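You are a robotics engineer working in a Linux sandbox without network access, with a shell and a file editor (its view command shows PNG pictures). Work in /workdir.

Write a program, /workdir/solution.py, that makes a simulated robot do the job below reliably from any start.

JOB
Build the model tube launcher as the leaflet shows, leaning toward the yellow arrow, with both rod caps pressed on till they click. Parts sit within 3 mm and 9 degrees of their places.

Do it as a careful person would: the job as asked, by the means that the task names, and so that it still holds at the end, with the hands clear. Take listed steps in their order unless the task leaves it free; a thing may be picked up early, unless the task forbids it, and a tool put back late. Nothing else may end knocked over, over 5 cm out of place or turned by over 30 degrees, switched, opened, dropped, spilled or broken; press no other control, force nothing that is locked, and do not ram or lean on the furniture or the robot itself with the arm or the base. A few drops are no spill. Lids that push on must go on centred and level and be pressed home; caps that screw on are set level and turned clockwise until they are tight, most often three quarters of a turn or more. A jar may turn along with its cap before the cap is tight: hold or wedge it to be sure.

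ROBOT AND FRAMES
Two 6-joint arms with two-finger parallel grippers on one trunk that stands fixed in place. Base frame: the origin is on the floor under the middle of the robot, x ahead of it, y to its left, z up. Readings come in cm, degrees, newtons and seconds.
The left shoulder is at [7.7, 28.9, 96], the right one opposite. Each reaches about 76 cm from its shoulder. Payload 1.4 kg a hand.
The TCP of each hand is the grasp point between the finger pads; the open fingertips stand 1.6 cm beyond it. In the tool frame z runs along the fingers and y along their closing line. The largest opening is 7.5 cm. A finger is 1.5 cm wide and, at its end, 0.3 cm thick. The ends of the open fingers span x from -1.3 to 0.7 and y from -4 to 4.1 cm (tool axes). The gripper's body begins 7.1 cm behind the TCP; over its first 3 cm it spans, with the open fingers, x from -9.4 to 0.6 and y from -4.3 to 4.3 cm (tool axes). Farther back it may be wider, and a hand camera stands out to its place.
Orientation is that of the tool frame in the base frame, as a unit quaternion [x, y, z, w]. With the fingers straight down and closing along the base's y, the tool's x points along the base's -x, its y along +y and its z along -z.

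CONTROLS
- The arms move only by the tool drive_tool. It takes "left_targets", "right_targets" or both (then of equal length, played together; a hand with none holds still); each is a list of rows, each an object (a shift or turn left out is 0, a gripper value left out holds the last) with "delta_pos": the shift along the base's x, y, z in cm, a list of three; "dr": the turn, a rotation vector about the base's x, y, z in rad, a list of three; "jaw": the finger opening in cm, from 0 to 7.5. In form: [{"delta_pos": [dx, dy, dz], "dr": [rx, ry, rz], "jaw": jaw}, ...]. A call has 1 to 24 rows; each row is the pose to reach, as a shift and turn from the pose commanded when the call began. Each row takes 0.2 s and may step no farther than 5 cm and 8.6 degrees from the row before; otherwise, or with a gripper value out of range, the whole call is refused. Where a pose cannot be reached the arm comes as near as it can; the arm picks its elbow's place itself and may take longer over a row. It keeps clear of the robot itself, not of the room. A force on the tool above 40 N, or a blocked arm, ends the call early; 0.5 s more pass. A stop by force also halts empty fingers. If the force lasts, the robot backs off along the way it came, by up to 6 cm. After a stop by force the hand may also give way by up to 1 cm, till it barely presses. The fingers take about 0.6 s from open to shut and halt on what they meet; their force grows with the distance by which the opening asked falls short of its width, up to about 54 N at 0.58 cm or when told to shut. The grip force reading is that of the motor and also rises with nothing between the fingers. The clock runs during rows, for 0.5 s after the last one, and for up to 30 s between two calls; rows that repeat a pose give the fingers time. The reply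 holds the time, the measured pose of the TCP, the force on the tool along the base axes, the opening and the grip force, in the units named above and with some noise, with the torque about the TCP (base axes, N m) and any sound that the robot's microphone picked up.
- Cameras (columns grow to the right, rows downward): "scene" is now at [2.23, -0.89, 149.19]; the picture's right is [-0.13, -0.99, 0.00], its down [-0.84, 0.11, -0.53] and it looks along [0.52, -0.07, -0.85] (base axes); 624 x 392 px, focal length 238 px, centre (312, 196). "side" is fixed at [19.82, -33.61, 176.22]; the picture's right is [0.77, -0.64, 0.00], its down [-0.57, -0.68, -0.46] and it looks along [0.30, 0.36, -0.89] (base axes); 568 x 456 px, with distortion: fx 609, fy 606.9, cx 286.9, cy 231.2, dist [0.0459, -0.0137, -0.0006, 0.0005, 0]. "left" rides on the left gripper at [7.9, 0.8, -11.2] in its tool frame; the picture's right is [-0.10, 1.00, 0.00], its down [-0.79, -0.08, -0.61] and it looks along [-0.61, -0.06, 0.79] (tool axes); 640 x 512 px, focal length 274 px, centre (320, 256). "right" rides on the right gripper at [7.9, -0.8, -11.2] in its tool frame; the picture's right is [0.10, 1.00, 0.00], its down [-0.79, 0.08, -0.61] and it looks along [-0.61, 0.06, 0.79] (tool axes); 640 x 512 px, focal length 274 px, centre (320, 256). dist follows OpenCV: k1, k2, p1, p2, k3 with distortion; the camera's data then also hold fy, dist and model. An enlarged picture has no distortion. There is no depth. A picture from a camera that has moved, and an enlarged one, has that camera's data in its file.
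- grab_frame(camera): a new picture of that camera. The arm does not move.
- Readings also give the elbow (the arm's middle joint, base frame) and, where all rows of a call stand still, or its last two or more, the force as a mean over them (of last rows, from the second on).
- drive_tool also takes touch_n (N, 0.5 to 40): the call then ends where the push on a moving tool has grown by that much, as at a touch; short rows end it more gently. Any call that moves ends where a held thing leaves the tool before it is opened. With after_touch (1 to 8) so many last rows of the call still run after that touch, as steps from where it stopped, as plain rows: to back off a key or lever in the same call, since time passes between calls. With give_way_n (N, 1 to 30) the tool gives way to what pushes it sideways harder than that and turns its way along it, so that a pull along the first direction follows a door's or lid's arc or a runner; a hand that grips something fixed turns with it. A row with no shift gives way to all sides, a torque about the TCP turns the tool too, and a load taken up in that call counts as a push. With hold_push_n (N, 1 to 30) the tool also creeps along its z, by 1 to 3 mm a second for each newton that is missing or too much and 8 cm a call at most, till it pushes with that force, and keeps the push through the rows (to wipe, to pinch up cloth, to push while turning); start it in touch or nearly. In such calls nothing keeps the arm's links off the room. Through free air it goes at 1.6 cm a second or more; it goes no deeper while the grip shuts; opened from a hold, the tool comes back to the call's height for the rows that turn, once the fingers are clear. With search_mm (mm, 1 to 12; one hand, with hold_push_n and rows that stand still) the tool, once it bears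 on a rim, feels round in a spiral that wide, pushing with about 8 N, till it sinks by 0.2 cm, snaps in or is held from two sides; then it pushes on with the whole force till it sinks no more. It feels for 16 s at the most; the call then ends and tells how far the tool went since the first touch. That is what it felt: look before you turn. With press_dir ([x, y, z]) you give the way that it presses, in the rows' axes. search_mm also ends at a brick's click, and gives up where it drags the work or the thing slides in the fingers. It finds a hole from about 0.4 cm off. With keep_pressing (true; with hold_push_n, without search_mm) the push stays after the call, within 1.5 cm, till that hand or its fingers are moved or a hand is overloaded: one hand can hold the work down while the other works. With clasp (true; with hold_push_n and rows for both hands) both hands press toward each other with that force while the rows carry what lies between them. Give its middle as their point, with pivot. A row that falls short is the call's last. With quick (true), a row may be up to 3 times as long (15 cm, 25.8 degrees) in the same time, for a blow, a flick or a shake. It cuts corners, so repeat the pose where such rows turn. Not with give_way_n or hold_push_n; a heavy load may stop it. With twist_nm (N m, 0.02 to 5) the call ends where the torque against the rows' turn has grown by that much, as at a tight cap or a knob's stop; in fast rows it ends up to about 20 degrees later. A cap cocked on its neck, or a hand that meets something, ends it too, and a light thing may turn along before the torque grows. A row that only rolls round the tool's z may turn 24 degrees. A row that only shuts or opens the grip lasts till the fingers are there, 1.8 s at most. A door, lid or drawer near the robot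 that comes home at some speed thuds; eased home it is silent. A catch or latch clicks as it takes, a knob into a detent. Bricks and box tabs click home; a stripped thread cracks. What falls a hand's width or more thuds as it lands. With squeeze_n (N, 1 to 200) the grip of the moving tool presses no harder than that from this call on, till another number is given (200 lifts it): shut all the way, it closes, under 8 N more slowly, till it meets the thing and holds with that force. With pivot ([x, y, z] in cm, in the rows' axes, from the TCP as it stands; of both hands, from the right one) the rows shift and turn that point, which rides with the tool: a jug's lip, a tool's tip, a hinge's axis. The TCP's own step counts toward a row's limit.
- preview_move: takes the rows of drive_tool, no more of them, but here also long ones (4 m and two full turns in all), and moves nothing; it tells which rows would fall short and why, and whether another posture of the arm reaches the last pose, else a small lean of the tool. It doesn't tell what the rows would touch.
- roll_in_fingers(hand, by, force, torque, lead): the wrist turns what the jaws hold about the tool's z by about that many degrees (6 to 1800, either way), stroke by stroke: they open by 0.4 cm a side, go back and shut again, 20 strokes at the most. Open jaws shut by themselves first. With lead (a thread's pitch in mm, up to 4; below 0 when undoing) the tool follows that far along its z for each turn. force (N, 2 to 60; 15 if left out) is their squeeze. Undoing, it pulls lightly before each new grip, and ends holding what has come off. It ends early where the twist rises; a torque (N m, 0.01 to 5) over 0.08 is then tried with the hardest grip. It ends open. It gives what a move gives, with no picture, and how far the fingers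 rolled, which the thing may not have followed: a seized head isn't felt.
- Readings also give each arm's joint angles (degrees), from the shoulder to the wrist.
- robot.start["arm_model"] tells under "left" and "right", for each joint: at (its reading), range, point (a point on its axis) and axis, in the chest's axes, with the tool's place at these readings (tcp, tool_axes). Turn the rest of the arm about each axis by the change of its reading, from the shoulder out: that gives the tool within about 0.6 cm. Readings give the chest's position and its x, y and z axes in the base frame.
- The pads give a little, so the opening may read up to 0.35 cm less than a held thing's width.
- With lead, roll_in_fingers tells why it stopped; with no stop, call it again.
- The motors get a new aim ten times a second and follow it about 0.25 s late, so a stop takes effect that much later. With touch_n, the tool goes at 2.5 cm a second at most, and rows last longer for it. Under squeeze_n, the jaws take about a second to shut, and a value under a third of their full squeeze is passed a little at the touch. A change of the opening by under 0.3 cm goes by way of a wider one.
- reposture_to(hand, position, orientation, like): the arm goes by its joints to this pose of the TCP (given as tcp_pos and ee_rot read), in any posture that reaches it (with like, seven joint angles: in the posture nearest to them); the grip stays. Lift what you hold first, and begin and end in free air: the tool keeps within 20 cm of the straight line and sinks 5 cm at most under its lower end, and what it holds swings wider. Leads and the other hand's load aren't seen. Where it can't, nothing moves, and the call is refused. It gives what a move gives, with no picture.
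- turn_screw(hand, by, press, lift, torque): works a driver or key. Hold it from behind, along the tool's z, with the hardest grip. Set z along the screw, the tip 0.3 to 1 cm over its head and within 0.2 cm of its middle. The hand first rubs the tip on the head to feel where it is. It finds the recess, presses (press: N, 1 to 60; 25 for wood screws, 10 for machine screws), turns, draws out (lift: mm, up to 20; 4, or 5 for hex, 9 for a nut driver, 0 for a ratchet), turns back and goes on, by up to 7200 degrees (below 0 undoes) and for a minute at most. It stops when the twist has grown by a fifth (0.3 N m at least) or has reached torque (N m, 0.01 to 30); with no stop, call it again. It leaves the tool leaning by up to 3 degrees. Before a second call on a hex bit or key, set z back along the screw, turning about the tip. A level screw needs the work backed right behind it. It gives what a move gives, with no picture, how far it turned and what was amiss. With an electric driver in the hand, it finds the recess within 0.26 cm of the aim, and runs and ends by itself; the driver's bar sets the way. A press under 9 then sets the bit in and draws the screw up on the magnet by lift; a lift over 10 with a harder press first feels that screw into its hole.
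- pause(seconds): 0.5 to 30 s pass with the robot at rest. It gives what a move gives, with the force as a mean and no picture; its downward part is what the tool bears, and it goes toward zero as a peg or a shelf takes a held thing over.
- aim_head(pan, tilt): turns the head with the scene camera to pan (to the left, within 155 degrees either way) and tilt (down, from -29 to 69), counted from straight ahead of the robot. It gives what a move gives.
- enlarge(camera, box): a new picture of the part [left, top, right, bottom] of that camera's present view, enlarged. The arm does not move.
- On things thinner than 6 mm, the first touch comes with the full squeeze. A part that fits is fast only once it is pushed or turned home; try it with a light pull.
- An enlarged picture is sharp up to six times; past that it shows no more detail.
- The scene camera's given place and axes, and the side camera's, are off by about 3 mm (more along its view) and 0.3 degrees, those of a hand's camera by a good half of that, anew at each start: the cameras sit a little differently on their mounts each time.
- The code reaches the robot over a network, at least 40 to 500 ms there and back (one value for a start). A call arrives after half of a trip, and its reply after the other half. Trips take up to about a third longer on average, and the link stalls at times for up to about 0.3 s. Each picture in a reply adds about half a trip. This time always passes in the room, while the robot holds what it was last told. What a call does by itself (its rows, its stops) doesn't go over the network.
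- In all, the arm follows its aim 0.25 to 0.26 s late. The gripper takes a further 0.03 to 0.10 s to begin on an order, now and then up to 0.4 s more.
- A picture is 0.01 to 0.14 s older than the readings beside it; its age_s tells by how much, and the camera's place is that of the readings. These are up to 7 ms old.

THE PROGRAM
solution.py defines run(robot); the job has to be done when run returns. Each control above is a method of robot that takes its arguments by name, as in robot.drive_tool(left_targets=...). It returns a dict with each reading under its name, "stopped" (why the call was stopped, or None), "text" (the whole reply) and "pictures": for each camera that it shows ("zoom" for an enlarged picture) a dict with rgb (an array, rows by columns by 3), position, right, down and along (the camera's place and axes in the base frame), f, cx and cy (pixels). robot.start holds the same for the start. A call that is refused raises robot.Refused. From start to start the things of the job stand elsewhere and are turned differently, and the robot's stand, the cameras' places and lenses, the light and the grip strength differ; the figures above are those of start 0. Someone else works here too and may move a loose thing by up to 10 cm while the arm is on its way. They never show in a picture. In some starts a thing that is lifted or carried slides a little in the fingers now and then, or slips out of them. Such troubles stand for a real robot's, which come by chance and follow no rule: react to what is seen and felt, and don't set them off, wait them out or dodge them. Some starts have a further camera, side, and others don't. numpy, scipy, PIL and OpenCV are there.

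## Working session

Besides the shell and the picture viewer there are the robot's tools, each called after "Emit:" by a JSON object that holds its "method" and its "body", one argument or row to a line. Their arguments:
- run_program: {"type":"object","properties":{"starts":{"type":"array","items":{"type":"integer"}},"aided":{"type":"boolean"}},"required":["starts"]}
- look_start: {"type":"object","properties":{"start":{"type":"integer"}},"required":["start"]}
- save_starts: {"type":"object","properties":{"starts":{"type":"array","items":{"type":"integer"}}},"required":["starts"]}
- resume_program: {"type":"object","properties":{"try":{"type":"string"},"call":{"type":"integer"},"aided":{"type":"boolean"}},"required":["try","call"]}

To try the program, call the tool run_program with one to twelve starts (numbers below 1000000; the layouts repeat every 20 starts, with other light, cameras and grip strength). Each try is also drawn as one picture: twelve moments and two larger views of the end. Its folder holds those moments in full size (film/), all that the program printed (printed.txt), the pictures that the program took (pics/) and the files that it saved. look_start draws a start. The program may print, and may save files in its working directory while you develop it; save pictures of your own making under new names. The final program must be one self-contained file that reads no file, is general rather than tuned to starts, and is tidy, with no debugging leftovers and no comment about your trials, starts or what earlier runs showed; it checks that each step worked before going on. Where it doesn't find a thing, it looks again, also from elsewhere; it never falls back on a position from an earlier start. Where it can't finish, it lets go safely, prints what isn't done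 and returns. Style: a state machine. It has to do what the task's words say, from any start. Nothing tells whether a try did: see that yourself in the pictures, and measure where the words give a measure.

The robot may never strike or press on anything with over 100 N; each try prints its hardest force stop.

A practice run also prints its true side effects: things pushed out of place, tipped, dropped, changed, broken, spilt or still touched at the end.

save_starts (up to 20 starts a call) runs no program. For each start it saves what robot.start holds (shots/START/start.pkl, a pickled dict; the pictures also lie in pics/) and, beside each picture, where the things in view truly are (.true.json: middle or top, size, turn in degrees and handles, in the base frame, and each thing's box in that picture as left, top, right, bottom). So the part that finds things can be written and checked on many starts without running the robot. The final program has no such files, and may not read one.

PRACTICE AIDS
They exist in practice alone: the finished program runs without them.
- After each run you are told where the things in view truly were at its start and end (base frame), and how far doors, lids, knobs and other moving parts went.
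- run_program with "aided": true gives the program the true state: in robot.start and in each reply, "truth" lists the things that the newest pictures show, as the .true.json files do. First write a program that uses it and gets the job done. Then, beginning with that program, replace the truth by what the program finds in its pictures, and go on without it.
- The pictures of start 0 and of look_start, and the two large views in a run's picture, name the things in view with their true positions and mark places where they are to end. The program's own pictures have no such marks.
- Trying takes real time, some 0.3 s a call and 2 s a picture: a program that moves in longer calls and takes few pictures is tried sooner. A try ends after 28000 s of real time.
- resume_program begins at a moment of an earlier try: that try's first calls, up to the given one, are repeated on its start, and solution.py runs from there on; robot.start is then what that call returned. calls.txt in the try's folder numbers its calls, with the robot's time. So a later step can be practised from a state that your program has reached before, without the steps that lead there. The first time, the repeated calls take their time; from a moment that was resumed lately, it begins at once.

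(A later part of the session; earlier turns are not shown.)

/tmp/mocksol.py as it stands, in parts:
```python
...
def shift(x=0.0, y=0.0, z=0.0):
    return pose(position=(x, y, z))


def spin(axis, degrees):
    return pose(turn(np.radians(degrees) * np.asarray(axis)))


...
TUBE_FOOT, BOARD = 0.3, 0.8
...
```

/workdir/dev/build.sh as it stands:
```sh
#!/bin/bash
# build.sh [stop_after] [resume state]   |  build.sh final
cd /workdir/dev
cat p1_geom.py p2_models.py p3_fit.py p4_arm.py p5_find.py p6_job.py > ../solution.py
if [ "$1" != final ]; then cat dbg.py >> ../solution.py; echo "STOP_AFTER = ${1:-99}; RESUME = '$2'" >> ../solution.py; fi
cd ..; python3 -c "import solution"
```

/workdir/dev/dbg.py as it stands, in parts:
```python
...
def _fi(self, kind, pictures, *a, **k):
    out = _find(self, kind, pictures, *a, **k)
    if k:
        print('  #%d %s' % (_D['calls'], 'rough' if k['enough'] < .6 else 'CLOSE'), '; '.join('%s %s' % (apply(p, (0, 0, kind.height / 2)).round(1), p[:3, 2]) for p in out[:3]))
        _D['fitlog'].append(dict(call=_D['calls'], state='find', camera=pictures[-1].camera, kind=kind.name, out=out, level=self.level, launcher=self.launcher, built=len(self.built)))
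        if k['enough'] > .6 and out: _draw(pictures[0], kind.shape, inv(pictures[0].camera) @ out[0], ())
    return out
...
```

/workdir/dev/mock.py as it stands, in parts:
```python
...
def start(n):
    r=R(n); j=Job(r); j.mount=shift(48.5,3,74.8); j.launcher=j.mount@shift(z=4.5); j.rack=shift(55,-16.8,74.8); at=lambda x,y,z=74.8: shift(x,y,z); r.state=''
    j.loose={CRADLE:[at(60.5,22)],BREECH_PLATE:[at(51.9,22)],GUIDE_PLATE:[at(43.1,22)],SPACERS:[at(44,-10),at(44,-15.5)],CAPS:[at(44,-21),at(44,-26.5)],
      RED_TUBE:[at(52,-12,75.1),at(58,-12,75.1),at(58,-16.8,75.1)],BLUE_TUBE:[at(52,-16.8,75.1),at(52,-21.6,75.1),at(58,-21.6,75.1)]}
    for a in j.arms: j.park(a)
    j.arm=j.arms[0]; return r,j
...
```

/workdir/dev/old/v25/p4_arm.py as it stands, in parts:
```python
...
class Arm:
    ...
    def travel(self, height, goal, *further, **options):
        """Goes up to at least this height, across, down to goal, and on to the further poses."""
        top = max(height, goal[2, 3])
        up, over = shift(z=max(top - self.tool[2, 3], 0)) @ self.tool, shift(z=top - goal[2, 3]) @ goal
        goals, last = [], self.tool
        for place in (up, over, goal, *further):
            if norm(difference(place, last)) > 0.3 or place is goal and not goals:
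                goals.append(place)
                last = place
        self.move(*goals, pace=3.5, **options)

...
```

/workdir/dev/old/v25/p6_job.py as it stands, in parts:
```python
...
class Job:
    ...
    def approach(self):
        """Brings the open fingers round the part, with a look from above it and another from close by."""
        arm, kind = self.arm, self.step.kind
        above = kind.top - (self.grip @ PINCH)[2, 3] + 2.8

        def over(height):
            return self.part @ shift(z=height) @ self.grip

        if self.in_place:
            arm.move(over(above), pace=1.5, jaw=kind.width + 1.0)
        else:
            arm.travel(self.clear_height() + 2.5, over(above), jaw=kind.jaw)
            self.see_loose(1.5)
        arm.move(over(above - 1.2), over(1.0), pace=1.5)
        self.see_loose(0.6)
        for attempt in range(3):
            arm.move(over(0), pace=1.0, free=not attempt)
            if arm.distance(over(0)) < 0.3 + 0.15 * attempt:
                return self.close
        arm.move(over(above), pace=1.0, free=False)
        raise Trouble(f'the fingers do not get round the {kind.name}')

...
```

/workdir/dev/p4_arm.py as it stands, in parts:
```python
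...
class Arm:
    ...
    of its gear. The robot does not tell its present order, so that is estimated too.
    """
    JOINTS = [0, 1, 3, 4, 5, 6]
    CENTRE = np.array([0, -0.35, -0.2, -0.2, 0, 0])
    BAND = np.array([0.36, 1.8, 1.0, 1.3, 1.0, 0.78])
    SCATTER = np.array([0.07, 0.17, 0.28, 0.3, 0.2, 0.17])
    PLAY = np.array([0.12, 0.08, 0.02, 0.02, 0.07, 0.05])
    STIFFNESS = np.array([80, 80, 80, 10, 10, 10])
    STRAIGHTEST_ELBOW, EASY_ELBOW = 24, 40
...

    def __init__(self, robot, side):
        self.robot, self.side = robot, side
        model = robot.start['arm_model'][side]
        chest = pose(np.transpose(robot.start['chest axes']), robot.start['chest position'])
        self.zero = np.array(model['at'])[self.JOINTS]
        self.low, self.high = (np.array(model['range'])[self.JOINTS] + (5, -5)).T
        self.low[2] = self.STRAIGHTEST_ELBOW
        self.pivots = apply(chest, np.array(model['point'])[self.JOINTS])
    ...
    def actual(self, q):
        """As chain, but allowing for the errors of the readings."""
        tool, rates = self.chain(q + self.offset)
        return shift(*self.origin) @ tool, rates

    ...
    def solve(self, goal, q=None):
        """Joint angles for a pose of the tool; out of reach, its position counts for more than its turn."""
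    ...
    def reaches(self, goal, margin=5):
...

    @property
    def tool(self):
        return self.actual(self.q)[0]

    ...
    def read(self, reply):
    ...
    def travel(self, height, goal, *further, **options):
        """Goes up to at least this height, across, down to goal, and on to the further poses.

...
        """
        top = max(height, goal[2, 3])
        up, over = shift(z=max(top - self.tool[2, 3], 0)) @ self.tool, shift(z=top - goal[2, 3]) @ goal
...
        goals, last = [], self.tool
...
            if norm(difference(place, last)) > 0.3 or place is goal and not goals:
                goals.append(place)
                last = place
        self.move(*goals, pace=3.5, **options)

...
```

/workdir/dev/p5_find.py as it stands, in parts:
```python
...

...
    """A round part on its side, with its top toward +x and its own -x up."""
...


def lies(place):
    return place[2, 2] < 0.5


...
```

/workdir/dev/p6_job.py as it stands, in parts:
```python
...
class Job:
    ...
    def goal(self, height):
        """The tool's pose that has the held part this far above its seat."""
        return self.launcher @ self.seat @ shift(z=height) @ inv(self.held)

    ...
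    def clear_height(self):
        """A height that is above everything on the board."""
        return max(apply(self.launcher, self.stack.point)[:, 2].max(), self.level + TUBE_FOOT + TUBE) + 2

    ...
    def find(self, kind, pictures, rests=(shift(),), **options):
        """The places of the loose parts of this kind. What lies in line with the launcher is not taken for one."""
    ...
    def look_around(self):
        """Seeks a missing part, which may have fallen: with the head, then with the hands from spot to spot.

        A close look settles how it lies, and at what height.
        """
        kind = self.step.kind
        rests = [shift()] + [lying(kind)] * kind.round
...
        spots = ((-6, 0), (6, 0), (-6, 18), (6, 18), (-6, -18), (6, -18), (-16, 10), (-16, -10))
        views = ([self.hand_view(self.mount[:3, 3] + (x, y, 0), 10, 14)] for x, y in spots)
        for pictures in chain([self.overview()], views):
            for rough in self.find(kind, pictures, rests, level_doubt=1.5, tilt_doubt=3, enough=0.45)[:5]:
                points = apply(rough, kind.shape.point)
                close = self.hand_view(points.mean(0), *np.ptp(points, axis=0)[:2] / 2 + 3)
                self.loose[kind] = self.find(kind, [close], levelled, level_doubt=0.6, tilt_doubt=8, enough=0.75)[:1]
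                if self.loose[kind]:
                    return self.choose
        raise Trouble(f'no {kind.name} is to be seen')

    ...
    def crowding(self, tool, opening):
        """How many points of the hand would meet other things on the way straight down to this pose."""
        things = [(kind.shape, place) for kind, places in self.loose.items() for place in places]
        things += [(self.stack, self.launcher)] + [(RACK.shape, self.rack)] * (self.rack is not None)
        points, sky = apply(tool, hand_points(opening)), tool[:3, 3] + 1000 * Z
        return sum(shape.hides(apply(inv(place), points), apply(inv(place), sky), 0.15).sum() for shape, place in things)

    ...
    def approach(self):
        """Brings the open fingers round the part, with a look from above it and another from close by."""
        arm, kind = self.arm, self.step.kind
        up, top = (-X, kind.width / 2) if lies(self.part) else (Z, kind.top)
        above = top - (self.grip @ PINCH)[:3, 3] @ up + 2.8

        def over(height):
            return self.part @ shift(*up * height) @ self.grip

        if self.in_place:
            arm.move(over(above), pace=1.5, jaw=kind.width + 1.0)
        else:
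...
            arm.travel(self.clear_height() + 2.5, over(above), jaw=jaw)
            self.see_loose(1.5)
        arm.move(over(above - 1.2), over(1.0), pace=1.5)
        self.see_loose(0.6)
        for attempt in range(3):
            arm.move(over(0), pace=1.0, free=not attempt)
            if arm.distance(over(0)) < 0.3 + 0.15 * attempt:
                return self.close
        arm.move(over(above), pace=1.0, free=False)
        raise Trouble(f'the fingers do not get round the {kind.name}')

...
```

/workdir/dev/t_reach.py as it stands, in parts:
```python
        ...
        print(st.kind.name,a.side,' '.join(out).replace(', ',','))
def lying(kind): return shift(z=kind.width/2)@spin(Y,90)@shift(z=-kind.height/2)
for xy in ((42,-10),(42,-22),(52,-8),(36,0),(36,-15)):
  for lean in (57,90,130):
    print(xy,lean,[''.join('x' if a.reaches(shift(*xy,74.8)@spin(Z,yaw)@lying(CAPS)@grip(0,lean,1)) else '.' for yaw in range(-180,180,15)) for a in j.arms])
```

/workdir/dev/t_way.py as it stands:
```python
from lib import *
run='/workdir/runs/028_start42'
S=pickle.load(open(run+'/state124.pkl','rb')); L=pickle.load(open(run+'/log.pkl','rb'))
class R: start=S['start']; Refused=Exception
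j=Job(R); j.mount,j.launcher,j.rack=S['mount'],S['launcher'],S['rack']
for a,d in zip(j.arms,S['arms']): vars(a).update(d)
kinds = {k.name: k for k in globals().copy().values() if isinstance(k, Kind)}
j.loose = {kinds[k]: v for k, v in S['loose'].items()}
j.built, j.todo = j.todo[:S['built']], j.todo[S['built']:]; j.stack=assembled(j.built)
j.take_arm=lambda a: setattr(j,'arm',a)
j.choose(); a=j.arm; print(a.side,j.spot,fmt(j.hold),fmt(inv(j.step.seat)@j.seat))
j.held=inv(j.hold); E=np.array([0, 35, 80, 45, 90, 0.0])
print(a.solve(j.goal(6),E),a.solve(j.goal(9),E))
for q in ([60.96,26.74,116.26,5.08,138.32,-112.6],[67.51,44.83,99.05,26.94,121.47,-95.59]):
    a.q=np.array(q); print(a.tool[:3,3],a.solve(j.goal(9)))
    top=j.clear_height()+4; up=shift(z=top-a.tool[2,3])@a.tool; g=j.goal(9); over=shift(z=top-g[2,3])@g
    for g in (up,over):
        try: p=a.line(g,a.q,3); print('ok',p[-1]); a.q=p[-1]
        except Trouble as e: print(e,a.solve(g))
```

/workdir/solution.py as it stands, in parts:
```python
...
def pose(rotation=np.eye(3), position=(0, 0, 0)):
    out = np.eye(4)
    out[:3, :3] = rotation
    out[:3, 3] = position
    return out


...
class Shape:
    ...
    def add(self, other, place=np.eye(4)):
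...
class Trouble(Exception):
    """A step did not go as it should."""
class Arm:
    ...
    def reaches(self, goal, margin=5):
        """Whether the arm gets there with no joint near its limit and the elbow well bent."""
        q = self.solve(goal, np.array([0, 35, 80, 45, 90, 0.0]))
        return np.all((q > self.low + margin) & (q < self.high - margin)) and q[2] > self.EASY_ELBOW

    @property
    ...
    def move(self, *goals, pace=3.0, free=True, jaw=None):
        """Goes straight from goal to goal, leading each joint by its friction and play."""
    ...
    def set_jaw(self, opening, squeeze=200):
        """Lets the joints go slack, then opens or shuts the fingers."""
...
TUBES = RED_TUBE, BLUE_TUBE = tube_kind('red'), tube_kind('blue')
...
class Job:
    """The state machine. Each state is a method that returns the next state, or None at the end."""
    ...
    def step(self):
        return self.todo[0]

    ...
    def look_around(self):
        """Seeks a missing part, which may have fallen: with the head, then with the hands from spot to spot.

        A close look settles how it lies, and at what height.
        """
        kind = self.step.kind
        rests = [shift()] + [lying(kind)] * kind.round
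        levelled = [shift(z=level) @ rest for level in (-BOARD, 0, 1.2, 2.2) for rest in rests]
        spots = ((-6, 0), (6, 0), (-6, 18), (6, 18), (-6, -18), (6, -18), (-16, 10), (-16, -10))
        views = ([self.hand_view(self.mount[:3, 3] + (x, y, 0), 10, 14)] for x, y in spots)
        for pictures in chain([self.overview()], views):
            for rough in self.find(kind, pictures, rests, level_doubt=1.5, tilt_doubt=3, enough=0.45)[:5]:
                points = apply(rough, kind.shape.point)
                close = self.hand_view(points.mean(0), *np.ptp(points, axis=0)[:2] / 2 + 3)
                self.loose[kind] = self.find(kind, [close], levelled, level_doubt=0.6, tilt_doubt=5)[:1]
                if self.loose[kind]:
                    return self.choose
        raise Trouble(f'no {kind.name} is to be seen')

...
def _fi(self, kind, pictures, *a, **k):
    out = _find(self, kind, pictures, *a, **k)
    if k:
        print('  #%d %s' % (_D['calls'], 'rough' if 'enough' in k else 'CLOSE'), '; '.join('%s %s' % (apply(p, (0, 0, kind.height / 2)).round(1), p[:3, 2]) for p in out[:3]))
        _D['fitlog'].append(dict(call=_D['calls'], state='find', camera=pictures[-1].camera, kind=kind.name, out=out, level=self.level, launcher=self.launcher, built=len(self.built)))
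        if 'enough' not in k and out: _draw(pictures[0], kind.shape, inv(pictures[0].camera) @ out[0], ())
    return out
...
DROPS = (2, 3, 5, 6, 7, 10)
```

```bash
cd /workdir/dev; python3 - <<'E'
import re
def sub(f,a,b):
    s=open(f).read(); assert s.count(a)==1,(f,a,s.count(a)); open(f,'w').write(s.replace(a,b))
sub('p4_arm.py',"    STRAIGHTEST_ELBOW, EASY_ELBOW = 24, 40\n","    STRAIGHTEST_ELBOW, EASY_ELBOW = 24, 40\n    EASY_POSTURE = np.array([0, 35, 80, 45, 90, 0.0])\n")
sub('p4_arm.py','''        """Whether the arm gets there with no joint near its limit and the elbow well bent."""
        q = self.solve(goal, np.array([0, 35, 80, 45, 90, 0.0]))
        return np.all((q > self.low + margin) & (q < self.high - margin)) and q[2] > self.EASY_ELBOW
''','''        """Whether the arm gets there with no joint near its limit, and with elbow and wrist well bent."""
        q = self.solve(goal, self.EASY_POSTURE)
        return (np.all((q > self.low + margin) & (q < self.high - margin))
                and q[2] > self.EASY_ELBOW and abs(q[4] - 90) < 60)
''')
sub('p4_arm.py','''        """Goes up to at least this height, across, down to goal, and on to the further poses."""
        top = max(height, goal[2, 3])
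        up, over = shift(z=max(top - self.tool[2, 3], 0)) @ self.tool, shift(z=top - goal[2, 3]) @ goal
        goals, last = [], self.tool
        for place in (up, over, goal, *further):
''','''        """Goes up to at least this height, across, down to goal, and on to the further poses.

        Where a joint's limit bars the short way across, it goes by the posture that lies midway.
        """
        top = max(height, goal[2, 3])
        up, over = shift(z=max(top - self.tool[2, 3], 0)) @ self.tool, shift(z=top - goal[2, 3]) @ goal
        end = self.solve(over, self.EASY_POSTURE)
        midway = self.actual((self.q + end) / 2)[0]
        detour = [shift(z=top - midway[2, 3]) @ midway] if np.abs(self.solve(over) - end).max() > 20 else []
        goals, last = [], self.tool
        for place in (up, *detour, over, goal, *further):
''')
sub('p5_find.py','''def lying(kind):
    """A round part on its side, with its top toward +x and its own -x up."""
    return shift(z=kind.width / 2) @ spin(Y, 90) @ shift(z=-kind.height / 2)
''','''def lying(kind, tilt=0):
    """A round part on its side, with its top toward +x and its own -x up."""
    return shift(z=kind.width / 2) @ spin(Y, 90 + tilt) @ shift(z=-kind.height / 2)
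''')
sub('p6_job.py','''        levelled = [shift(z=level) @ rest for level in (-BOARD, 0, 1.2, 2.2) for rest in rests]
''','''        propped = [lying(kind, tilt) for tilt in (-20, 20)] * kind.round
        levelled = [shift(z=level) @ rest for level in (-BOARD, 0, 1.2, 2.2) for rest in rests + propped]
''')
sub('p6_job.py',"self.find(kind, [close], levelled, level_doubt=0.6, tilt_doubt=5)[:1]","self.find(kind, [close], levelled, level_doubt=0.6, tilt_doubt=8, enough=0.75)[:1]")
sub('p6_job.py','''            arm.travel(self.clear_height() + 2.5, over(above), jaw=kind.jaw)
''','''            jaws = [kind.jaw] + [kind.width + gap for gap in (0.9, 0.4) if lies(self.part)]
            jaw = min(jaws, key=lambda jaw: self.crowding(over(0), jaw))
            arm.travel(self.clear_height() + 2.5, over(above), jaw=jaw)
''')
sub('dbg.py',"'rough' if 'enough' in k else 'CLOSE'","'rough' if k['enough'] < .6 else 'CLOSE'")
sub('dbg.py',"if 'enough' not in k and out","if k['enough'] > .6 and out")
E
python3 t_way.py; python3 mock.py 0 | tail -3 | cut -c1-250
```

```text
right None [-12.9   0.   20.3] r [  0. 123.   0.] [-0.  0.  0.] r [ 0. -0.  0.]
[ 53.92  23.61 137.14 -61.36 142.1   13.92] [ 55.66  16.6  137.64 -54.26 143.78  14.65]
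[40.99  0.11 91.03] [ 55.66  16.6  137.64 -54.26 143.78  14.65]
ok [  60.96   22.48  113.59   12.01  138.32 -112.6 ]
ok [ 55.66  14.54 136.96 -51.51 143.78  14.65]
[35.    4.74 79.58] [ 55.66  16.6  137.64 -54.26 143.78  14.65]
ok [ 67.51  30.27  86.31  54.25 121.47 -95.59]
ok [ 55.66  14.54 136.96 -51.51 143.78  14.65]
Done. The cradle is 0.0 degrees off the arrow.
205 110 2000 {'left': array([-37.,  -9.,  25.,  19.,  68., -92.]), 'right': array([-41., -18.,  24.,   1.,  81., -55.])} {'left': array([ 41.,  70., 111.,  81.,  94.,  33.]), 'right': array([ 61.,  54., 123.,  77., 136.,  46.])}
[[29.0, -47.0, 99.0], [31.9, -37.1, 98.5], [34.7, -27.7, 97.9], [36.4, -21.9, 97.6], [38.7, -14.2, 97.2], [40.5, -7.9, 96.9], [41.8, -3.5, 96.6], [42.5, -1.0, 96.5], [42.6, -0.6, 96.5], [42.6, -0.6, 94.1], [43.2, -0.7, 93.1], [44.3, -0.7, 90.6], [45.
```

```bash
cd /workdir/dev; cat > exp_drop.py <<'E'

_carry = Job.carry; _dropped = set()
def _ca(self):
    n = len(self.built); seed = int(abs(self.robot.start['left_tcp_pos'][0]) * 100); rng = np.random.default_rng(seed + n)
    drops = DROPS or set(np.random.default_rng(seed).choice([0, 1, 2, 3, 4, 5, 6, 7, 9, 11], 3, replace=False))
    if n in _dropped or n not in drops: return _carry(self)
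    _dropped.add(n); arm = self.arm; kind = self.step.kind
    if lies(self.part): return _carry(self)
    top = self.clear_height() + (8 if kind in TUBES else 1)
    far = rng.uniform() < FAR
    up = shift(z=(top - arm.tool[2, 3]) * (1 if far else rng.uniform(0.1, 1))) @ arm.tool
    to = up[:3, 3] + far * rng.uniform(0, 0.6 if kind.round else 0.3) * (self.goal(8)[:3, 3] - up[:3, 3]) * (1, 1, 0) + rng.normal(0, 0.3, 3)
    rot = spin(Z, rng.uniform(-15, 15) if kind.round else rng.uniform(-8, 8)) @ spin(Y, -rng.uniform(0, 20) if kind.round else -rng.uniform(0, 8)) @ pose(up[:3, :3])
    arm.move(up, shift(*to) @ rot); print('DROP', kind.name, to)
    arm.set_jaw(min(kind.width + 2, 7.5)); self.robot.pause(seconds=1.5); arm.set_jaw(0)
    raise Trouble('dropped')
_ca.__name__ = 'carry'
Job.carry = _ca
E
./build.sh 99; cat exp_drop.py >> ../solution.py; echo "DROPS = (); FAR = 0.3" >> ../solution.py; cd ..; python3 -c "import solution"
```

```text
(no output)
```

Emit:
{"method": "run_program", "body": {
  "starts": [49,50,51,52,53,54]
}}

```text
start 49: the program ran to its end; ended at 1053 s after 437 calls; force stops 0; side effects: none; picture: runs/029_start49/film.png
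truly, at the start (base frame, cm): launcher cradle middle [59.6, 22.0, 78.4], turned -90.0 degrees; breech plate middle [51.9, 22.0, 75.5], turned -90.0 degrees; spacer middle [44.0, -10.0, 76.1], turned -90.0 degrees; spacer middle [44.0, -15.5, 76.1], turned -90.0 degrees; guide plate middle [43.1, 22.0, 75.3], turned -90.0 degrees; red launch tube middle [58.0, -12.0, 80.3], turned -90.0 degrees; blue launch tube middle [58.0, -21.6, 80.3], turned -90.0 degrees; red launch tube middle [58.0, -16.8, 80.3], turned -90.0 degrees; blue launch tube middle [52.0, -16.8, 80.3], turned -90.0 degrees; red launch tube middle [52.0, -12.0, 80.3], turned -90.0 degrees; blue launch tube middle [52.0, -21.6, 80.3], turned -90.0 degrees; rod cap middle [44.0, -21.0, 75.6], turned -90.0 degrees; rod cap middle [44.0, -26.5, 75.6], turned -90.0 degrees; teal t-shirt middle [44.8, -40.5, 76.2], its own corners (two of the hem, then the upper outer ends) [[49.9, -38.2, 74.3], [44.4, -41.1, 74.2], [41.6, -34.3, 74.1], [49.2, -52.0, 74.1]], the middle of its top edge [40.3, -44.0, 74.2], 22% lying open; launcher mount middle [48.5, 3.0, 77.7], turned -90.0 degrees; launcher board middle [51.5, 3.0, 75.5], turned -90.0 degrees
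truly, at the end (base frame, cm): launcher cradle middle [47.7, 3.0, 82.9], turned -89.0 degrees; breech plate middle [48.2, 3.0, 82.3], turned -89.0 degrees; spacer middle [47.2, 8.6, 84.1], turned -92.0 degrees; spacer middle [47.5, -2.6, 84.1], turned -88.0 degrees; guide plate middle [46.6, 3.0, 85.7], turned -89.0 degrees; red launch tube middle [47.3, 6.0, 87.4], turned -93.0 degrees; blue launch tube middle [58.0, -21.6, 80.3], turned -90.0 degrees; red launch tube middle [35.7, -9.5, 74.6], turned 33.0 degrees; blue launch tube middle [47.4, 3.1, 87.3], turned -90.0 degrees; red launch tube middle [36.8, -8.5, 75.1], turned 171.0 degrees; blue launch tube middle [52.0, -21.6, 80.3], turned -90.0 degrees; rod cap middle [46.2, -2.6, 87.1], turned -88.0 degrees; rod cap middle [45.9, 8.6, 87.1], turned -89.0 degrees; teal t-shirt middle [44.8, -40.5, 76.2], its own corners (two of the hem, then the upper outer ends) [[49.9, -38.2, 74.3], [44.4, -41.1, 74.2], [41.6, -34.3, 74.1], [49.2, -52.0, 74.1]], the middle of its top edge [40.3, -44.0, 74.2], 22% lying open; orange t-shirt middle [46.7, 46.5, 76.5], its own corners (two of the hem, then the upper outer ends) [[45.2, 42.7, 74.2], [50.2, 46.7, 77.9], [57.4, 48.7, 75.8], [36.2, 41.3, 74.1]], the middle of its top edge [52.0, 58.4, 74.5], 22% lying open
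Trouble: the rod cap is not where it was
Trouble: dropped
Trouble: the red tube is not in its place
Trouble: dropped
Trouble: the red tube is not in its place
Trouble: the fingers do not get round the red tube
Trouble: the launcher is not seen where it should be
Trouble: the right arm has no straight way to its goal
Trouble: the right arm has no straight way to its goal
Not done: red tube, blue tube, red tube, blue tube

start 50: the program ran to its end; ended at 499 s after 141 calls; force stops 0; side effects: none; picture: runs/029_start50/film.png
truly, at the start (base frame, cm): launcher cradle middle [59.6, 22.0, 78.4], turned -90.0 degrees; breech plate middle [51.9, 22.0, 75.5], turned -90.0 degrees; spacer middle [44.0, -10.0, 76.1], turned -90.0 degrees; spacer middle [44.0, -15.5, 76.1], turned -90.0 degrees; guide plate middle [43.1, 22.0, 75.3], turned -90.0 degrees; red launch tube middle [58.0, -12.0, 80.3], turned -90.0 degrees; blue launch tube middle [58.0, -21.6, 80.3], turned -90.0 degrees; red launch tube middle [58.0, -16.8, 80.3], turned -90.0 degrees; blue launch tube middle [52.0, -16.8, 80.3], turned -90.0 degrees; red launch tube middle [52.0, -12.0, 80.3], turned -90.0 degrees; blue launch tube middle [52.0, -21.6, 80.3], turned -90.0 degrees; rod cap middle [44.0, -21.0, 75.6], turned -90.0 degrees; rod cap middle [44.0, -26.5, 75.6], turned -90.0 degrees; teal t-shirt middle [44.8, -40.5, 76.2], its own corners (two of the hem, then the upper outer ends) [[49.9, -38.2, 74.3], [44.4, -41.1, 74.2], [41.6, -34.3, 74.1], [49.2, -52.0, 74.1]], the middle of its top edge [40.3, -44.0, 74.2], 22% lying open; launcher mount middle [48.5, 3.0, 77.7], turned -90.0 degrees; launcher board middle [51.5, 3.0, 75.5], turned -90.0 degrees
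truly, at the end (base frame, cm): launcher cradle middle [56.8, 18.2, 78.4], turned -91.0 degrees; breech plate middle [52.3, 21.9, 75.5], turned -90.0 degrees; spacer middle [44.0, -10.0, 76.1], turned -90.0 degrees; spacer middle [44.0, -15.5, 76.1], turned -90.0 degrees; guide plate middle [43.1, 22.0, 75.3], turned -90.0 degrees; red launch tube middle [58.0, -12.0, 80.3], turned -90.0 degrees; blue launch tube middle [58.0, -21.6, 80.3], turned -90.0 degrees; red launch tube middle [58.0, -16.8, 80.3], turned -90.0 degrees; blue launch tube middle [52.0, -16.8, 80.3], turned -90.0 degrees; red launch tube middle [52.0, -12.0, 80.3], turned -90.0 degrees; blue launch tube middle [52.0, -21.6, 80.3], turned -90.0 degrees; rod cap middle [44.0, -21.0, 75.6], turned -90.0 degrees; rod cap middle [44.0, -26.5, 75.6], turned -90.0 degrees; teal t-shirt middle [44.8, -40.5, 76.2], its own corners (two of the hem, then the upper outer ends) [[49.9, -38.2, 74.3], [44.4, -41.1, 74.2], [41.6, -34.3, 74.1], [49.2, -52.0, 74.1]], the middle of its top edge [40.3, -44.0, 74.2], 22% lying open; orange t-shirt middle [46.7, 46.5, 76.5], its own corners (two of the hem, then the upper outer ends) [[45.2, 42.7, 74.2], [50.2, 46.7, 77.9], [57.4, 48.7, 75.8], [36.2, 41.3, 74.1]], the middle of its top edge [52.0, 58.4, 74.5], 22% lying open
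Trouble: dropped
Trouble: the cradle is not in its place
Trouble: the cradle is not where it was
Trouble: the fingers do not get round the cradle
Trouble: the fingers do not get round the cradle
Trouble: the fingers do not get round the cradle
Trouble: the fingers do not get round the cradle
Trouble: the fingers do not get round the cradle
Not done: cradle, breech plate, spacer, spacer, guide plate, rod cap, rod cap, red tube, blue tube, red tube, blue tube,

start 51: the program ran to its end; ended at 1258 s after 516 calls; force stops 0; side effects: none; picture: runs/029_start51/film.png
truly, at the start (base frame, cm): launcher cradle middle [59.6, 22.0, 78.4], turned -90.0 degrees; breech plate middle [51.9, 22.0, 75.5], turned -90.0 degrees; spacer middle [44.0, -10.0, 76.1], turned -90.0 degrees; spacer middle [44.0, -15.5, 76.1], turned -90.0 degrees; guide plate middle [43.1, 22.0, 75.3], turned -90.0 degrees; red launch tube middle [58.0, -12.0, 80.3], turned -90.0 degrees; blue launch tube middle [58.0, -21.6, 80.3], turned -90.0 degrees; red launch tube middle [58.0, -16.8, 80.3], turned -90.0 degrees; blue launch tube middle [52.0, -16.8, 80.3], turned -90.0 degrees; red launch tube middle [52.0, -12.0, 80.3], turned -90.0 degrees; blue launch tube middle [52.0, -21.6, 80.3], turned -90.0 degrees; rod cap middle [44.0, -21.0, 75.6], turned -90.0 degrees; rod cap middle [44.0, -26.5, 75.6], turned -90.0 degrees; teal t-shirt middle [44.8, -40.5, 76.2], its own corners (two of the hem, then the upper outer ends) [[49.9, -38.2, 74.3], [44.4, -41.1, 74.2], [41.6, -34.3, 74.1], [49.2, -52.0, 74.1]], the middle of its top edge [40.3, -44.0, 74.2], 22% lying open; launcher mount middle [48.5, 3.0, 77.7], turned -90.0 degrees; launcher board middle [51.5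, 3.0, 75.5], turned -90.0 degrees
truly, at the end (base frame, cm): launcher cradle middle [47.7, 3.1, 82.9], turned -90.0 degrees; breech plate middle [48.3, 3.1, 82.3], turned -90.0 degrees; spacer middle [47.5, 8.7, 84.1], turned -92.0 degrees; spacer middle [47.4, -2.5, 84.1], turned -89.0 degrees; guide plate middle [46.6, 3.1, 85.7], turned -90.0 degrees; red launch tube middle [44.7, 3.1, 86.1], turned 118.0 degrees; blue launch tube middle [44.7, 0.1, 86.1], turned -90.0 degrees; red launch tube middle [47.4, 0.1, 87.3], turned -90.0 degrees; blue launch tube middle [47.4, 3.1, 87.3], turned -90.0 degrees; red launch tube middle [47.4, 6.1, 87.3], turned -90.0 degrees; blue launch tube middle [44.7, 6.1, 86.1], turned -90.0 degrees; rod cap middle [46.1, 8.6, 87.1], turned -89.0 degrees; rod cap middle [46.1, -2.6, 87.1], turned -91.0 degrees; teal t-shirt middle [44.8, -40.5, 76.2], its own corners (two of the hem, then the upper outer ends) [[49.9, -38.2, 74.3], [44.4, -41.1, 74.2], [41.6, -34.3, 74.1], [49.2, -52.0, 74.1]], the middle of its top edge [40.3, -44.0, 74.2], 22% lying open; orange t-shirt middle [46.7, 46.5, 76.5], its own corners (two of the hem, then the upper outer ends) [[45.2, 42.7, 74.2], [50.2, 46.7, 77.9], [57.4, 48.7, 75.8], [36.2, 41.3, 74.1]], the middle of its top edge [52.0, 58.4, 74.5], 22% lying open
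Trouble: dropped
Trouble: the breech plate is not in its place
Trouble: dropped
Trouble: the spacer is not in its place
Trouble: dropped
Trouble: the red tube is not in its place
Trouble: the red tube is not where it was
Trouble: the red tube is not where it was
Trouble: the red tube is not where it was
Trouble: the red tube is not where it was
Trouble: the fingers do not get round the red tube
Trouble: the red tube is not where it was
Done. The cradle is 0.1 degrees off the arrow.

start 52: the program ran to its end; ended at 818 s after 254 calls; force stops 0; side effects: none; picture: runs/029_start52/film.png
truly, at the start (base frame, cm): launcher cradle middle [59.6, 22.0, 78.4], turned -90.0 degrees; breech plate middle [51.9, 22.0, 75.5], turned -90.0 degrees; spacer middle [44.0, -10.0, 76.1], turned -90.0 degrees; spacer middle [44.0, -15.5, 76.1], turned -90.0 degrees; guide plate middle [43.1, 22.0, 75.3], turned -90.0 degrees; red launch tube middle [58.0, -12.0, 80.3], turned -90.0 degrees; blue launch tube middle [58.0, -21.6, 80.3], turned -90.0 degrees; red launch tube middle [58.0, -16.8, 80.3], turned -90.0 degrees; blue launch tube middle [52.0, -16.8, 80.3], turned -90.0 degrees; red launch tube middle [52.0, -12.0, 80.3], turned -90.0 degrees; blue launch tube middle [52.0, -21.6, 80.3], turned -90.0 degrees; rod cap middle [44.0, -21.0, 75.6], turned -90.0 degrees; rod cap middle [44.0, -26.5, 75.6], turned -90.0 degrees; launcher mount middle [48.5, 3.0, 77.7], turned -90.0 degrees; teal t-shirt middle [44.8, -40.5, 76.2], its own corners (two of the hem, then the upper outer ends) [[49.9, -38.2, 74.3], [44.4, -41.1, 74.2], [41.6, -34.3, 74.1], [49.2, -52.0, 74.1]], the middle of its top edge [40.3, -44.0, 74.2], 22% lying open; launcher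 board middle [51.5, 3.0, 75.5], turned -90.0 degrees
truly, at the end (base frame, cm): launcher cradle middle [63.0, 17.1, 78.2], turned -84.0 degrees; breech plate middle [51.7, 22.0, 75.5], turned -90.0 degrees; spacer middle [44.0, -10.0, 76.1], turned -90.0 degrees; spacer middle [44.0, -15.5, 76.1], turned -90.0 degrees; guide plate middle [43.1, 22.0, 75.3], turned -90.0 degrees; red launch tube middle [58.0, -12.0, 80.3], turned -90.0 degrees; blue launch tube middle [58.0, -21.6, 80.3], turned -90.0 degrees; red launch tube middle [58.0, -16.8, 80.3], turned -90.0 degrees; blue launch tube middle [52.0, -16.8, 80.3], turned -90.0 degrees; red launch tube middle [52.0, -12.0, 80.3], turned -90.0 degrees; blue launch tube middle [52.0, -21.6, 80.3], turned -90.0 degrees; rod cap middle [44.0, -21.0, 75.6], turned -90.0 degrees; rod cap middle [44.0, -26.5, 75.6], turned -90.0 degrees; teal t-shirt middle [44.8, -40.5, 76.2], its own corners (two of the hem, then the upper outer ends) [[49.9, -38.2, 74.3], [44.4, -41.1, 74.2], [41.6, -34.3, 74.1], [49.2, -52.0, 74.1]], the middle of its top edge [40.3, -44.0, 74.2], 22% lying open; orange t-shirt middle [46.7, 46.5, 76.5], its own corners (two of the hem, then the upper outer ends) [[45.2, 42.7, 74.2], [50.2, 46.7, 77.9], [57.4, 48.7, 75.8], [36.2, 41.3, 74.1]], the middle of its top edge [52.0, 58.4, 74.5], 22% lying open
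Trouble: dropped
Trouble: the cradle is not in its place
Trouble: no cradle is to be seen
Trouble: no cradle is to be seen
Trouble: no cradle is to be seen
Trouble: no cradle is to be seen
Trouble: no cradle is to be seen
Trouble: no cradle is to be seen
Not done: cradle, breech plate, spacer, spacer, guide plate, rod cap, rod cap, red tube, blue tube, red tube, blue tube,

start 53: the program ran to its end; ended at 1021 s after 482 calls; force stops 0; side effects: none; picture: runs/029_start53/film.png
truly, at the start (base frame, cm): launcher cradle middle [59.6, 22.0, 78.4], turned -90.0 degrees; breech plate middle [51.9, 22.0, 75.5], turned -90.0 degrees; spacer middle [44.0, -10.0, 76.1], turned -90.0 degrees; spacer middle [44.0, -15.5, 76.1], turned -90.0 degrees; guide plate middle [43.1, 22.0, 75.3], turned -90.0 degrees; red launch tube middle [58.0, -12.0, 80.3], turned -90.0 degrees; blue launch tube middle [58.0, -21.6, 80.3], turned -90.0 degrees; red launch tube middle [58.0, -16.8, 80.3], turned -90.0 degrees; blue launch tube middle [52.0, -16.8, 80.3], turned -90.0 degrees; red launch tube middle [52.0, -12.0, 80.3], turned -90.0 degrees; blue launch tube middle [52.0, -21.6, 80.3], turned -90.0 degrees; rod cap middle [44.0, -21.0, 75.6], turned -90.0 degrees; rod cap middle [44.0, -26.5, 75.6], turned -90.0 degrees; launcher mount middle [48.5, 3.0, 77.7], turned -90.0 degrees; teal t-shirt middle [44.8, -40.5, 76.2], its own corners (two of the hem, then the upper outer ends) [[49.9, -38.2, 74.3], [44.4, -41.1, 74.2], [41.6, -34.3, 74.1], [49.2, -52.0, 74.1]], the middle of its top edge [40.3, -44.0, 74.2], 22% lying open; launcher board middle [51.5, 3.0, 75.5], turned -90.0 degrees
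truly, at the end (base frame, cm): launcher cradle middle [47.9, 3.0, 83.2], turned -89.0 degrees; breech plate middle [48.5, 3.0, 82.7], turned -89.0 degrees; spacer middle [47.5, 8.6, 84.4], turned -89.0 degrees; spacer middle [47.6, -2.5, 84.4], turned -84.0 degrees; guide plate middle [46.7, 3.1, 86.0], turned -89.0 degrees; red launch tube middle [47.4, 0.0, 87.6], turned -89.0 degrees; blue launch tube middle [44.8, 0.0, 86.2], turned -90.0 degrees; red launch tube middle [44.8, 3.0, 86.2], turned -90.0 degrees; blue launch tube middle [47.4, 3.1, 87.6], turned -90.0 degrees; red launch tube middle [47.4, 6.0, 87.6], turned -90.0 degrees; blue launch tube middle [44.7, 6.1, 86.2], turned -90.0 degrees; rod cap middle [46.1, -2.6, 87.3], turned -90.0 degrees; rod cap middle [46.0, 8.6, 87.3], turned -89.0 degrees; teal t-shirt middle [44.8, -40.5, 76.2], its own corners (two of the hem, then the upper outer ends) [[49.9, -38.2, 74.3], [44.4, -41.1, 74.2], [41.6, -34.3, 74.1], [49.2, -52.0, 74.1]], the middle of its top edge [40.3, -44.0, 74.2], 22% lying open; orange t-shirt middle [46.7, 46.5, 76.5], its own corners (two of the hem, then the upper outer ends) [[45.2, 42.7, 74.2], [50.2, 46.7, 77.9], [57.4, 48.7, 75.8], [36.2, 41.3, 74.1]], the middle of its top edge [52.0, 58.4, 74.5], 22% lying open
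Trouble: dropped
Trouble: the cradle is not in its place
Trouble: the breech plate is not where it was
Trouble: the launcher is not seen where it should be
Trouble: the launcher is not seen where it should be
Trouble: the left arm has no straight way to its goal
Trouble: the launcher is not seen where it should be
Trouble: dropped
Trouble: the spacer is not in its place
Trouble: dropped
Trouble: the rod cap is not in its place
Done. The cradle is 1.2 degrees off the arrow.

start 54: the program ran to its end; ended at 814 s after 388 calls; force stops 0; side effects: none; picture: runs/029_start54/film.png
truly, at the start (base frame, cm): launcher cradle middle [59.6, 22.0, 78.4], turned -90.0 degrees; breech plate middle [51.9, 22.0, 75.5], turned -90.0 degrees; spacer middle [44.0, -10.0, 76.1], turned -90.0 degrees; spacer middle [44.0, -15.5, 76.1], turned -90.0 degrees; guide plate middle [43.1, 22.0, 75.3], turned -90.0 degrees; red launch tube middle [58.0, -12.0, 80.3], turned -90.0 degrees; blue launch tube middle [58.0, -21.6, 80.3], turned -90.0 degrees; red launch tube middle [58.0, -16.8, 80.3], turned -90.0 degrees; blue launch tube middle [52.0, -16.8, 80.3], turned -90.0 degrees; red launch tube middle [52.0, -12.0, 80.3], turned -90.0 degrees; blue launch tube middle [52.0, -21.6, 80.3], turned -90.0 degrees; rod cap middle [44.0, -21.0, 75.6], turned -90.0 degrees; rod cap middle [44.0, -26.5, 75.6], turned -90.0 degrees; launcher mount middle [48.5, 3.0, 77.7], turned -90.0 degrees; launcher board middle [51.5, 3.0, 75.5], turned -90.0 degrees; teal t-shirt middle [44.8, -40.5, 76.2], its own corners (two of the hem, then the upper outer ends) [[49.9, -38.2, 74.3], [44.4, -41.1, 74.2], [41.6, -34.3, 74.1], [49.2, -52.0, 74.1]], the middle of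 its top edge [40.3, -44.0, 74.2], 22% lying open
truly, at the end (base frame, cm): launcher cradle middle [47.7, 3.0, 82.9], turned -90.0 degrees; breech plate middle [48.2, 2.9, 82.3], turned -90.0 degrees; spacer middle [47.3, 8.6, 84.1], turned -119.0 degrees; spacer middle [47.4, -2.6, 84.1], turned -93.0 degrees; guide plate middle [46.6, 2.9, 85.7], turned -90.0 degrees; red launch tube middle [47.4, -0.1, 87.3], turned -90.0 degrees; blue launch tube middle [44.7, -0.1, 86.1], turned -90.0 degrees; red launch tube middle [44.7, 2.9, 86.1], turned -90.0 degrees; blue launch tube middle [47.4, 2.9, 87.3], turned -90.0 degrees; red launch tube middle [47.4, 5.9, 87.3], turned -90.0 degrees; blue launch tube middle [44.7, 5.9, 86.1], turned -90.0 degrees; rod cap middle [46.1, -2.6, 87.1], turned -85.0 degrees; rod cap middle [46.0, 8.6, 87.1], turned -90.0 degrees; teal t-shirt middle [44.8, -40.5, 76.2], its own corners (two of the hem, then the upper outer ends) [[49.9, -38.2, 74.3], [44.4, -41.1, 74.2], [41.6, -34.3, 74.1], [49.2, -52.0, 74.1]], the middle of its top edge [40.3, -44.0, 74.2], 22% lying open; orange t-shirt middle [46.7, 46.5, 76.5], its own corners (two of the hem, then the upper outer ends) [[45.2, 42.7, 74.2], [50.2, 46.7, 77.9], [57.4, 48.7, 75.8], [36.2, 41.3, 74.1]], the middle of its top edge [52.0, 58.4, 74.5], 22% lying open
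Trouble: dropped
Trouble: the spacer is not in its place
Trouble: dropped
Trouble: the guide plate is not in its place
Trouble: dropped
Trouble: the rod cap is not in its place
Done. The cradle is 0.1 degrees off the arrow.
```

```bash
cd /workdir; head -75 runs/029_start53/log.txt | cut -c1-210
```

```text
#0 find_mount 
#6 calibrate 
  #16 calibrate  (0.93/517 -2.8 13.9 -1.5 r 1.2 2.1 3.1) (0.91/504 -10 1.1 2.9 r 0.5 1.5 -0.6) 
#16 survey 
   loose {'cradle': [[60.6, 21.5, 74.8, 0]], 'spacer': [[44.2, -10.4, 74.6, 0], [44.2, -15.9, 74.6, 0]], 'guide plate': [[43.3, 21.6, 74.5, 0]], 'breech plate': [[52.0, 21.6, 74.6, 0]], 'rod cap': [[44.2, -21.4
#18 choose cradle t=50 
  #21 see -18.1 0.9 -50.1 r -0.4 -0.1 -0.1  (0.96/353 5.5 1.5 -1.6 r 0.0 0.2 0.2)
  #23 see -3.2 0.7 -6.7 r 0.1 0 -0.2  (0.99/315 -2.1 0.3 -2.1 r 0.0 0.2 -0.1)
#26 carry open 5.00
DROP cradle [ 59.71  20.58  87.67]
  #28 heard 'thud'
Trouble: dropped
#30 recover cradle t=90 open 0.00
#31 revisit 
  #34 check  (0.98/115 -0.6 0.6 0.1 r -0.2 0.2 0.2) (0.22/82 0.3 -2.4 -5.4 r 1.7 2.4 1.9) (W0.22/81 0.7 -0.3 3.1 r 0.1 -0.1 -0.3) 
Trouble: the cradle is not in its place
#34 recover cradle t=99 open 6.38
#34 survey 
   loose {'cradle': [[59.8, 20.0, 74.8, -7]], 'spacer': [[44.2, -10.4, 74.6, 0], [44.2, -15.9, 74.6, 0]], 'guide plate': [[43.3, 21.6, 74.6, 0]], 'breech plate': [[52.0, 21.6, 74.6, 0]], 'rod cap': [[44.2, -26.
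#38 choose cradle t=107 
  #41 see -17.0 3.7 -49.7 r -0.6 0.1 -0.3  (0.97/355 5.2 1.7 -1.5 r -0.1 0.3 0.1)
  #43 see -0.7 -2.5 -2.3 r 1.3 0.2 -0.7  (0.98/305 -5.8 -0.1 -1.8 r -0.1 0.2 -0.3)
#46 carry open 4.98
  #49 obs -0.7 0.1 38.1 r -1.2 1.3 -1.7  (0.93/267 -0.4 -1.6 -0.7 r -1.5 1.3 -1.8) (0.99/148 -0.5 -1.3 0.3 r -0.2 0.1 -0.2)
  #51 obs -0.8 0.7 15.6 r 0 0.3 0.4  (0.93/267 0 0 0 r 0.0 0 0.0) (0.94/173 0.7 1.1 0 r 0.2 -0.1 0.1)
  #53 obs -0.3 0.2 7.9 r 0.1 0.0 -0.2  (0.94/270 0 0 0.0 r 0.0 0 0.0) (0.94/174 0.2 0.1 -0.2 r -0.1 0 0.0)
  #55 obs -0.2 0.2 0.3 r 0.1 -0.1 -0.1  (0.93/267 0 0 0 r 0.0 0 0.0) (0.94/175 -0.3 -0.3 -0.1 r -0.1 0.1 0)
  #58 check  (0.96/159 0 -0.3 -0.1 r 0 0 0) (0.98/360 -0.2 -0.1 0.3 r 0.0 0 0.6) 
#58 choose breech plate t=159 
  #61 see -8.8 -0.5 -33.4 r -0.1 0.0 0.2  (0.17/55 -12.1 2.8 11.0 r -0.8 0.2 0.3) (W0.20/60 13.1 -4.6 8.4 r -2.5 0.0 1.2)
Trouble: the breech plate is not where it was
#61 recover breech plate t=167 open 7.47
#61 survey 
   loose {'spacer': [[44.2, -10.4, 74.6, 0], [44.2, -15.9, 74.6, 0]], 'guide plate': [[43.3, 21.6, 74.6, 0]], 'breech plate': [[60.4, 21.9, 74.7, -1]], 'rod cap': [[44.2, -21.4, 74.7, 0], [44.2, -26.9, 74.7, 0]
#65 choose breech plate t=176 
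  #68 see -8.8 1.1 -29.7 r -0.3 0 0.1  (0.98/321 4.6 1.4 -1.3 r 0.0 0.1 0.1)
  #70 see -1.8 -5.2 -4.9 r 1.4 0.2 0.0  (0.97/317 -0.2 1.4 -0.2 r 0.0 0 0.1)
#74 carry open 5.53
  #77 obs 7.4 -1.7 92.6 r -0.7 0.2 0.9  (0.95/287 -0.2 -0.4 -0.7 r -0.1 1.4 0.1) (0.17/26 -5.9 -9.7 0.2 r 0.7 -0.2 0.3) (W0.25/48 20.2 -3.2 11.2 r 0.9 -3.2 -3.1)
Trouble: the launcher is not seen where it should be
#77 recover breech plate t=211 open 5.53
#77 carry open 5.53
  #79 obs 8.2 -3.8 91.6 r -0.7 -0.8 0.5  (0.94/287 0 0 0.0 r 0 0.0 0) (0.20/30 -7.0 -9.7 3.9 r 0.9 -0.4 0.3) (W0.27/50 19.5 -2.3 11.2 r 1.2 -3.5 2.3)
Trouble: the launcher is not seen where it should be
#79 recover breech plate t=214 open 5.53
Trouble: the left arm has no straight way to its goal
#79 recover breech plate t=214 open 5.53
#79 carry open 5.53
  #81 obs 5.7 -2.4 90.4 r -0.6 -0.8 0.4  (0.94/286 0 0 0 r 0 -0.1 0.0) (0.21/30 -7.4 -9.1 3.9 r 0.9 0 0.6) (W0.26/50 21.1 -3.2 11.3 r 0.9 -4.1 -3.0)
Trouble: the launcher is not seen where it should be
#81 recover breech plate t=218 open 5.53
#81 carry open 5.53
  #83 obs -6.2 10.7 78.4 r -1.3 2.9 0.3  (0.97/295 0 0.1 0.0 r 0.0 0 0) (0.98/125 2.0 -2.1 5.0 r 2.3 -2.2 0.5)
  #85 obs -8.7 2.8 62.2 r -0.2 1.0 -1.1  (0.96/293 0 0 0.0 r 0 0 0) (0.98/128 1.7 0.6 0.5 r 0.2 0.2 1.0)
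  #87 obs -5.4 -0.6 62.0 r -0.1 0 -2.3  (0.98/299 0 0 0 r 0 0 0.0) (0.97/136 1.9 1.2 -0.9 r -0.6 0.5 1.9)
  #89 obs 0.2 -3.9 65.7 r 2.4 2.2 0.0  (0.97/293 0 0 0 r 0.0 0.0 0) (0.97/156 0 1.0 -0.8 r -1.9 -1.8 -1.2)
  #91 obs -2.1 0.7 64.6 r 0.3 0 -0.3  (0.97/296 0 0 0 r 0 0 0) (0.98/137 0 -0.6 -0.9 r 0 0.1 0)
  #93 obs -1.8 0.6 65.5 r 0.3 0.1 0.1  (0.97/294 0 0 0.0 r 0.0 0 0.0) (0.98/140 0 0.1 0.2 r 0.1 0.0 0.0)
  #95 obs -3.5 0.3 61.9 r -0.2 -0.5 0.1  (0.97/295 0 0 0 r 0 0.0 0.0) (0.99/137 0.3 -0.6 0.4 r 0.5 0.9 -0.2)
  #97 obs -2.0 -1.4 63.2 r 0.3 1.2 -0.6  (0.97/296 0 0 0.0 r 0.0 0.0 0) (0.97/141 -0.3 0.4 0.0 r -0.5 -0.9 0.3)
  #99 obs -0.7 -1.1 64.3 r -0.2 0.5 0.4  (0.97/295 0 0 0 r 0 0 0.0) (1.00/147 -0.1 0.1 -0.3 r 0 -0.1 0.0)
  #101 obs -1.6 -0.6 60.6 r 1.3 -0.4 1.1  (0.98/299 0 0 0.0 r 0.0 0.0 0) (0.98/133 0.6 0.3 0.1 r -0.2 0.4 -1.5)
  #103 obs -1.1 0.2 64.7 r 0.3 0.5 1.1  (0.96/292 0 0 0 r 0.0 -0.1 0.0) (0.99/141 -0.2 -0.3 -0.5 r 0.3 -0.3 -1.4)
  #105 obs -1.9 0.1 65.2 r 0 0.5 0  (0.96/291 0 0 0 r 0 0.0 0) (0.99/143 -0.3 -0.5 0 r -0.1 0.0 0)
  #107 obs -2.5 -0.6 61.9 r -0.1 -0.4 0  (0.98/297 0 0 0.0 r 0.0 0 0.0) (0.99/140 1.2 0.9 0.6 r 0.4 0.4 0.2)
  #109 obs -1.5 1.0 65.9 r 0.3 0.8 -0.4  (0.98/298 0 0 0.0 r 0 0.0 0) (0.99/140 -0.3 -0.8 -0.3 r -0.3 -0.5 0.1)
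  #111 obs -0.6 0.2 65.1 r -0.1 0.2 0.2  (0.97/294 0 0 0 r 0 0 0.0) (0.99/142 0.1 0.4 0 r 0.0 -0.1 0.1)
  #113 obs -0.5 -0.4 55.4 r -0.1 0.4 0.1  (0.99/300 0 0 0.0 r 0.0 0.0 0.0) (0.99/130 -0.5 -0.4 0.4 r 0.2 -0.3 0.1)
  #115 obs -0.5 -0.4 34.1 r 0.5 -0.3 0.0  (0.97/273 0 0 0.0 r 0 0.0 0) (0.91/147 -0.3 -0.5 -0.3 r -0.2 0.3 -0.4)
  #117 obs -0.5 -0.3 13.8 r 0.2 -0.2 0.0  (0.96/273 0 0 0.0 r 0.0 0.0 0) (0.92/153 0.3 -0.2 -0.4 r 0.0 0.1 0)
  #119 obs -0.4 -0.5 0.4 r -0.2 -0.1 -0.1  (0.97/274 0 0 0 r 0.0 0.0 0) (0.99/146 -0.1 0.1 0.0 r 0.3 -0.1 0.1)
  #122 check  (0.90/163 -0.4 0.8 0.3 r -0.3 0.1 1.1) (0.99/315 -0.5 -0.4 0.2 r -0.1 -0.1 0.0) 
#122 choose spacer t=273 
  #127 see -13.8 3.3 -32.8 r -1.0 0.3 0.2  (1.00/103 0.2 -0.8 -0.8 r -0.1 0 0.0)
  #129 see -2.2 3.3 -7.4 r -1.0 0.4 0.3  (0.98/101 0 -0.5 -0.2 r -0.1 0 0)
```

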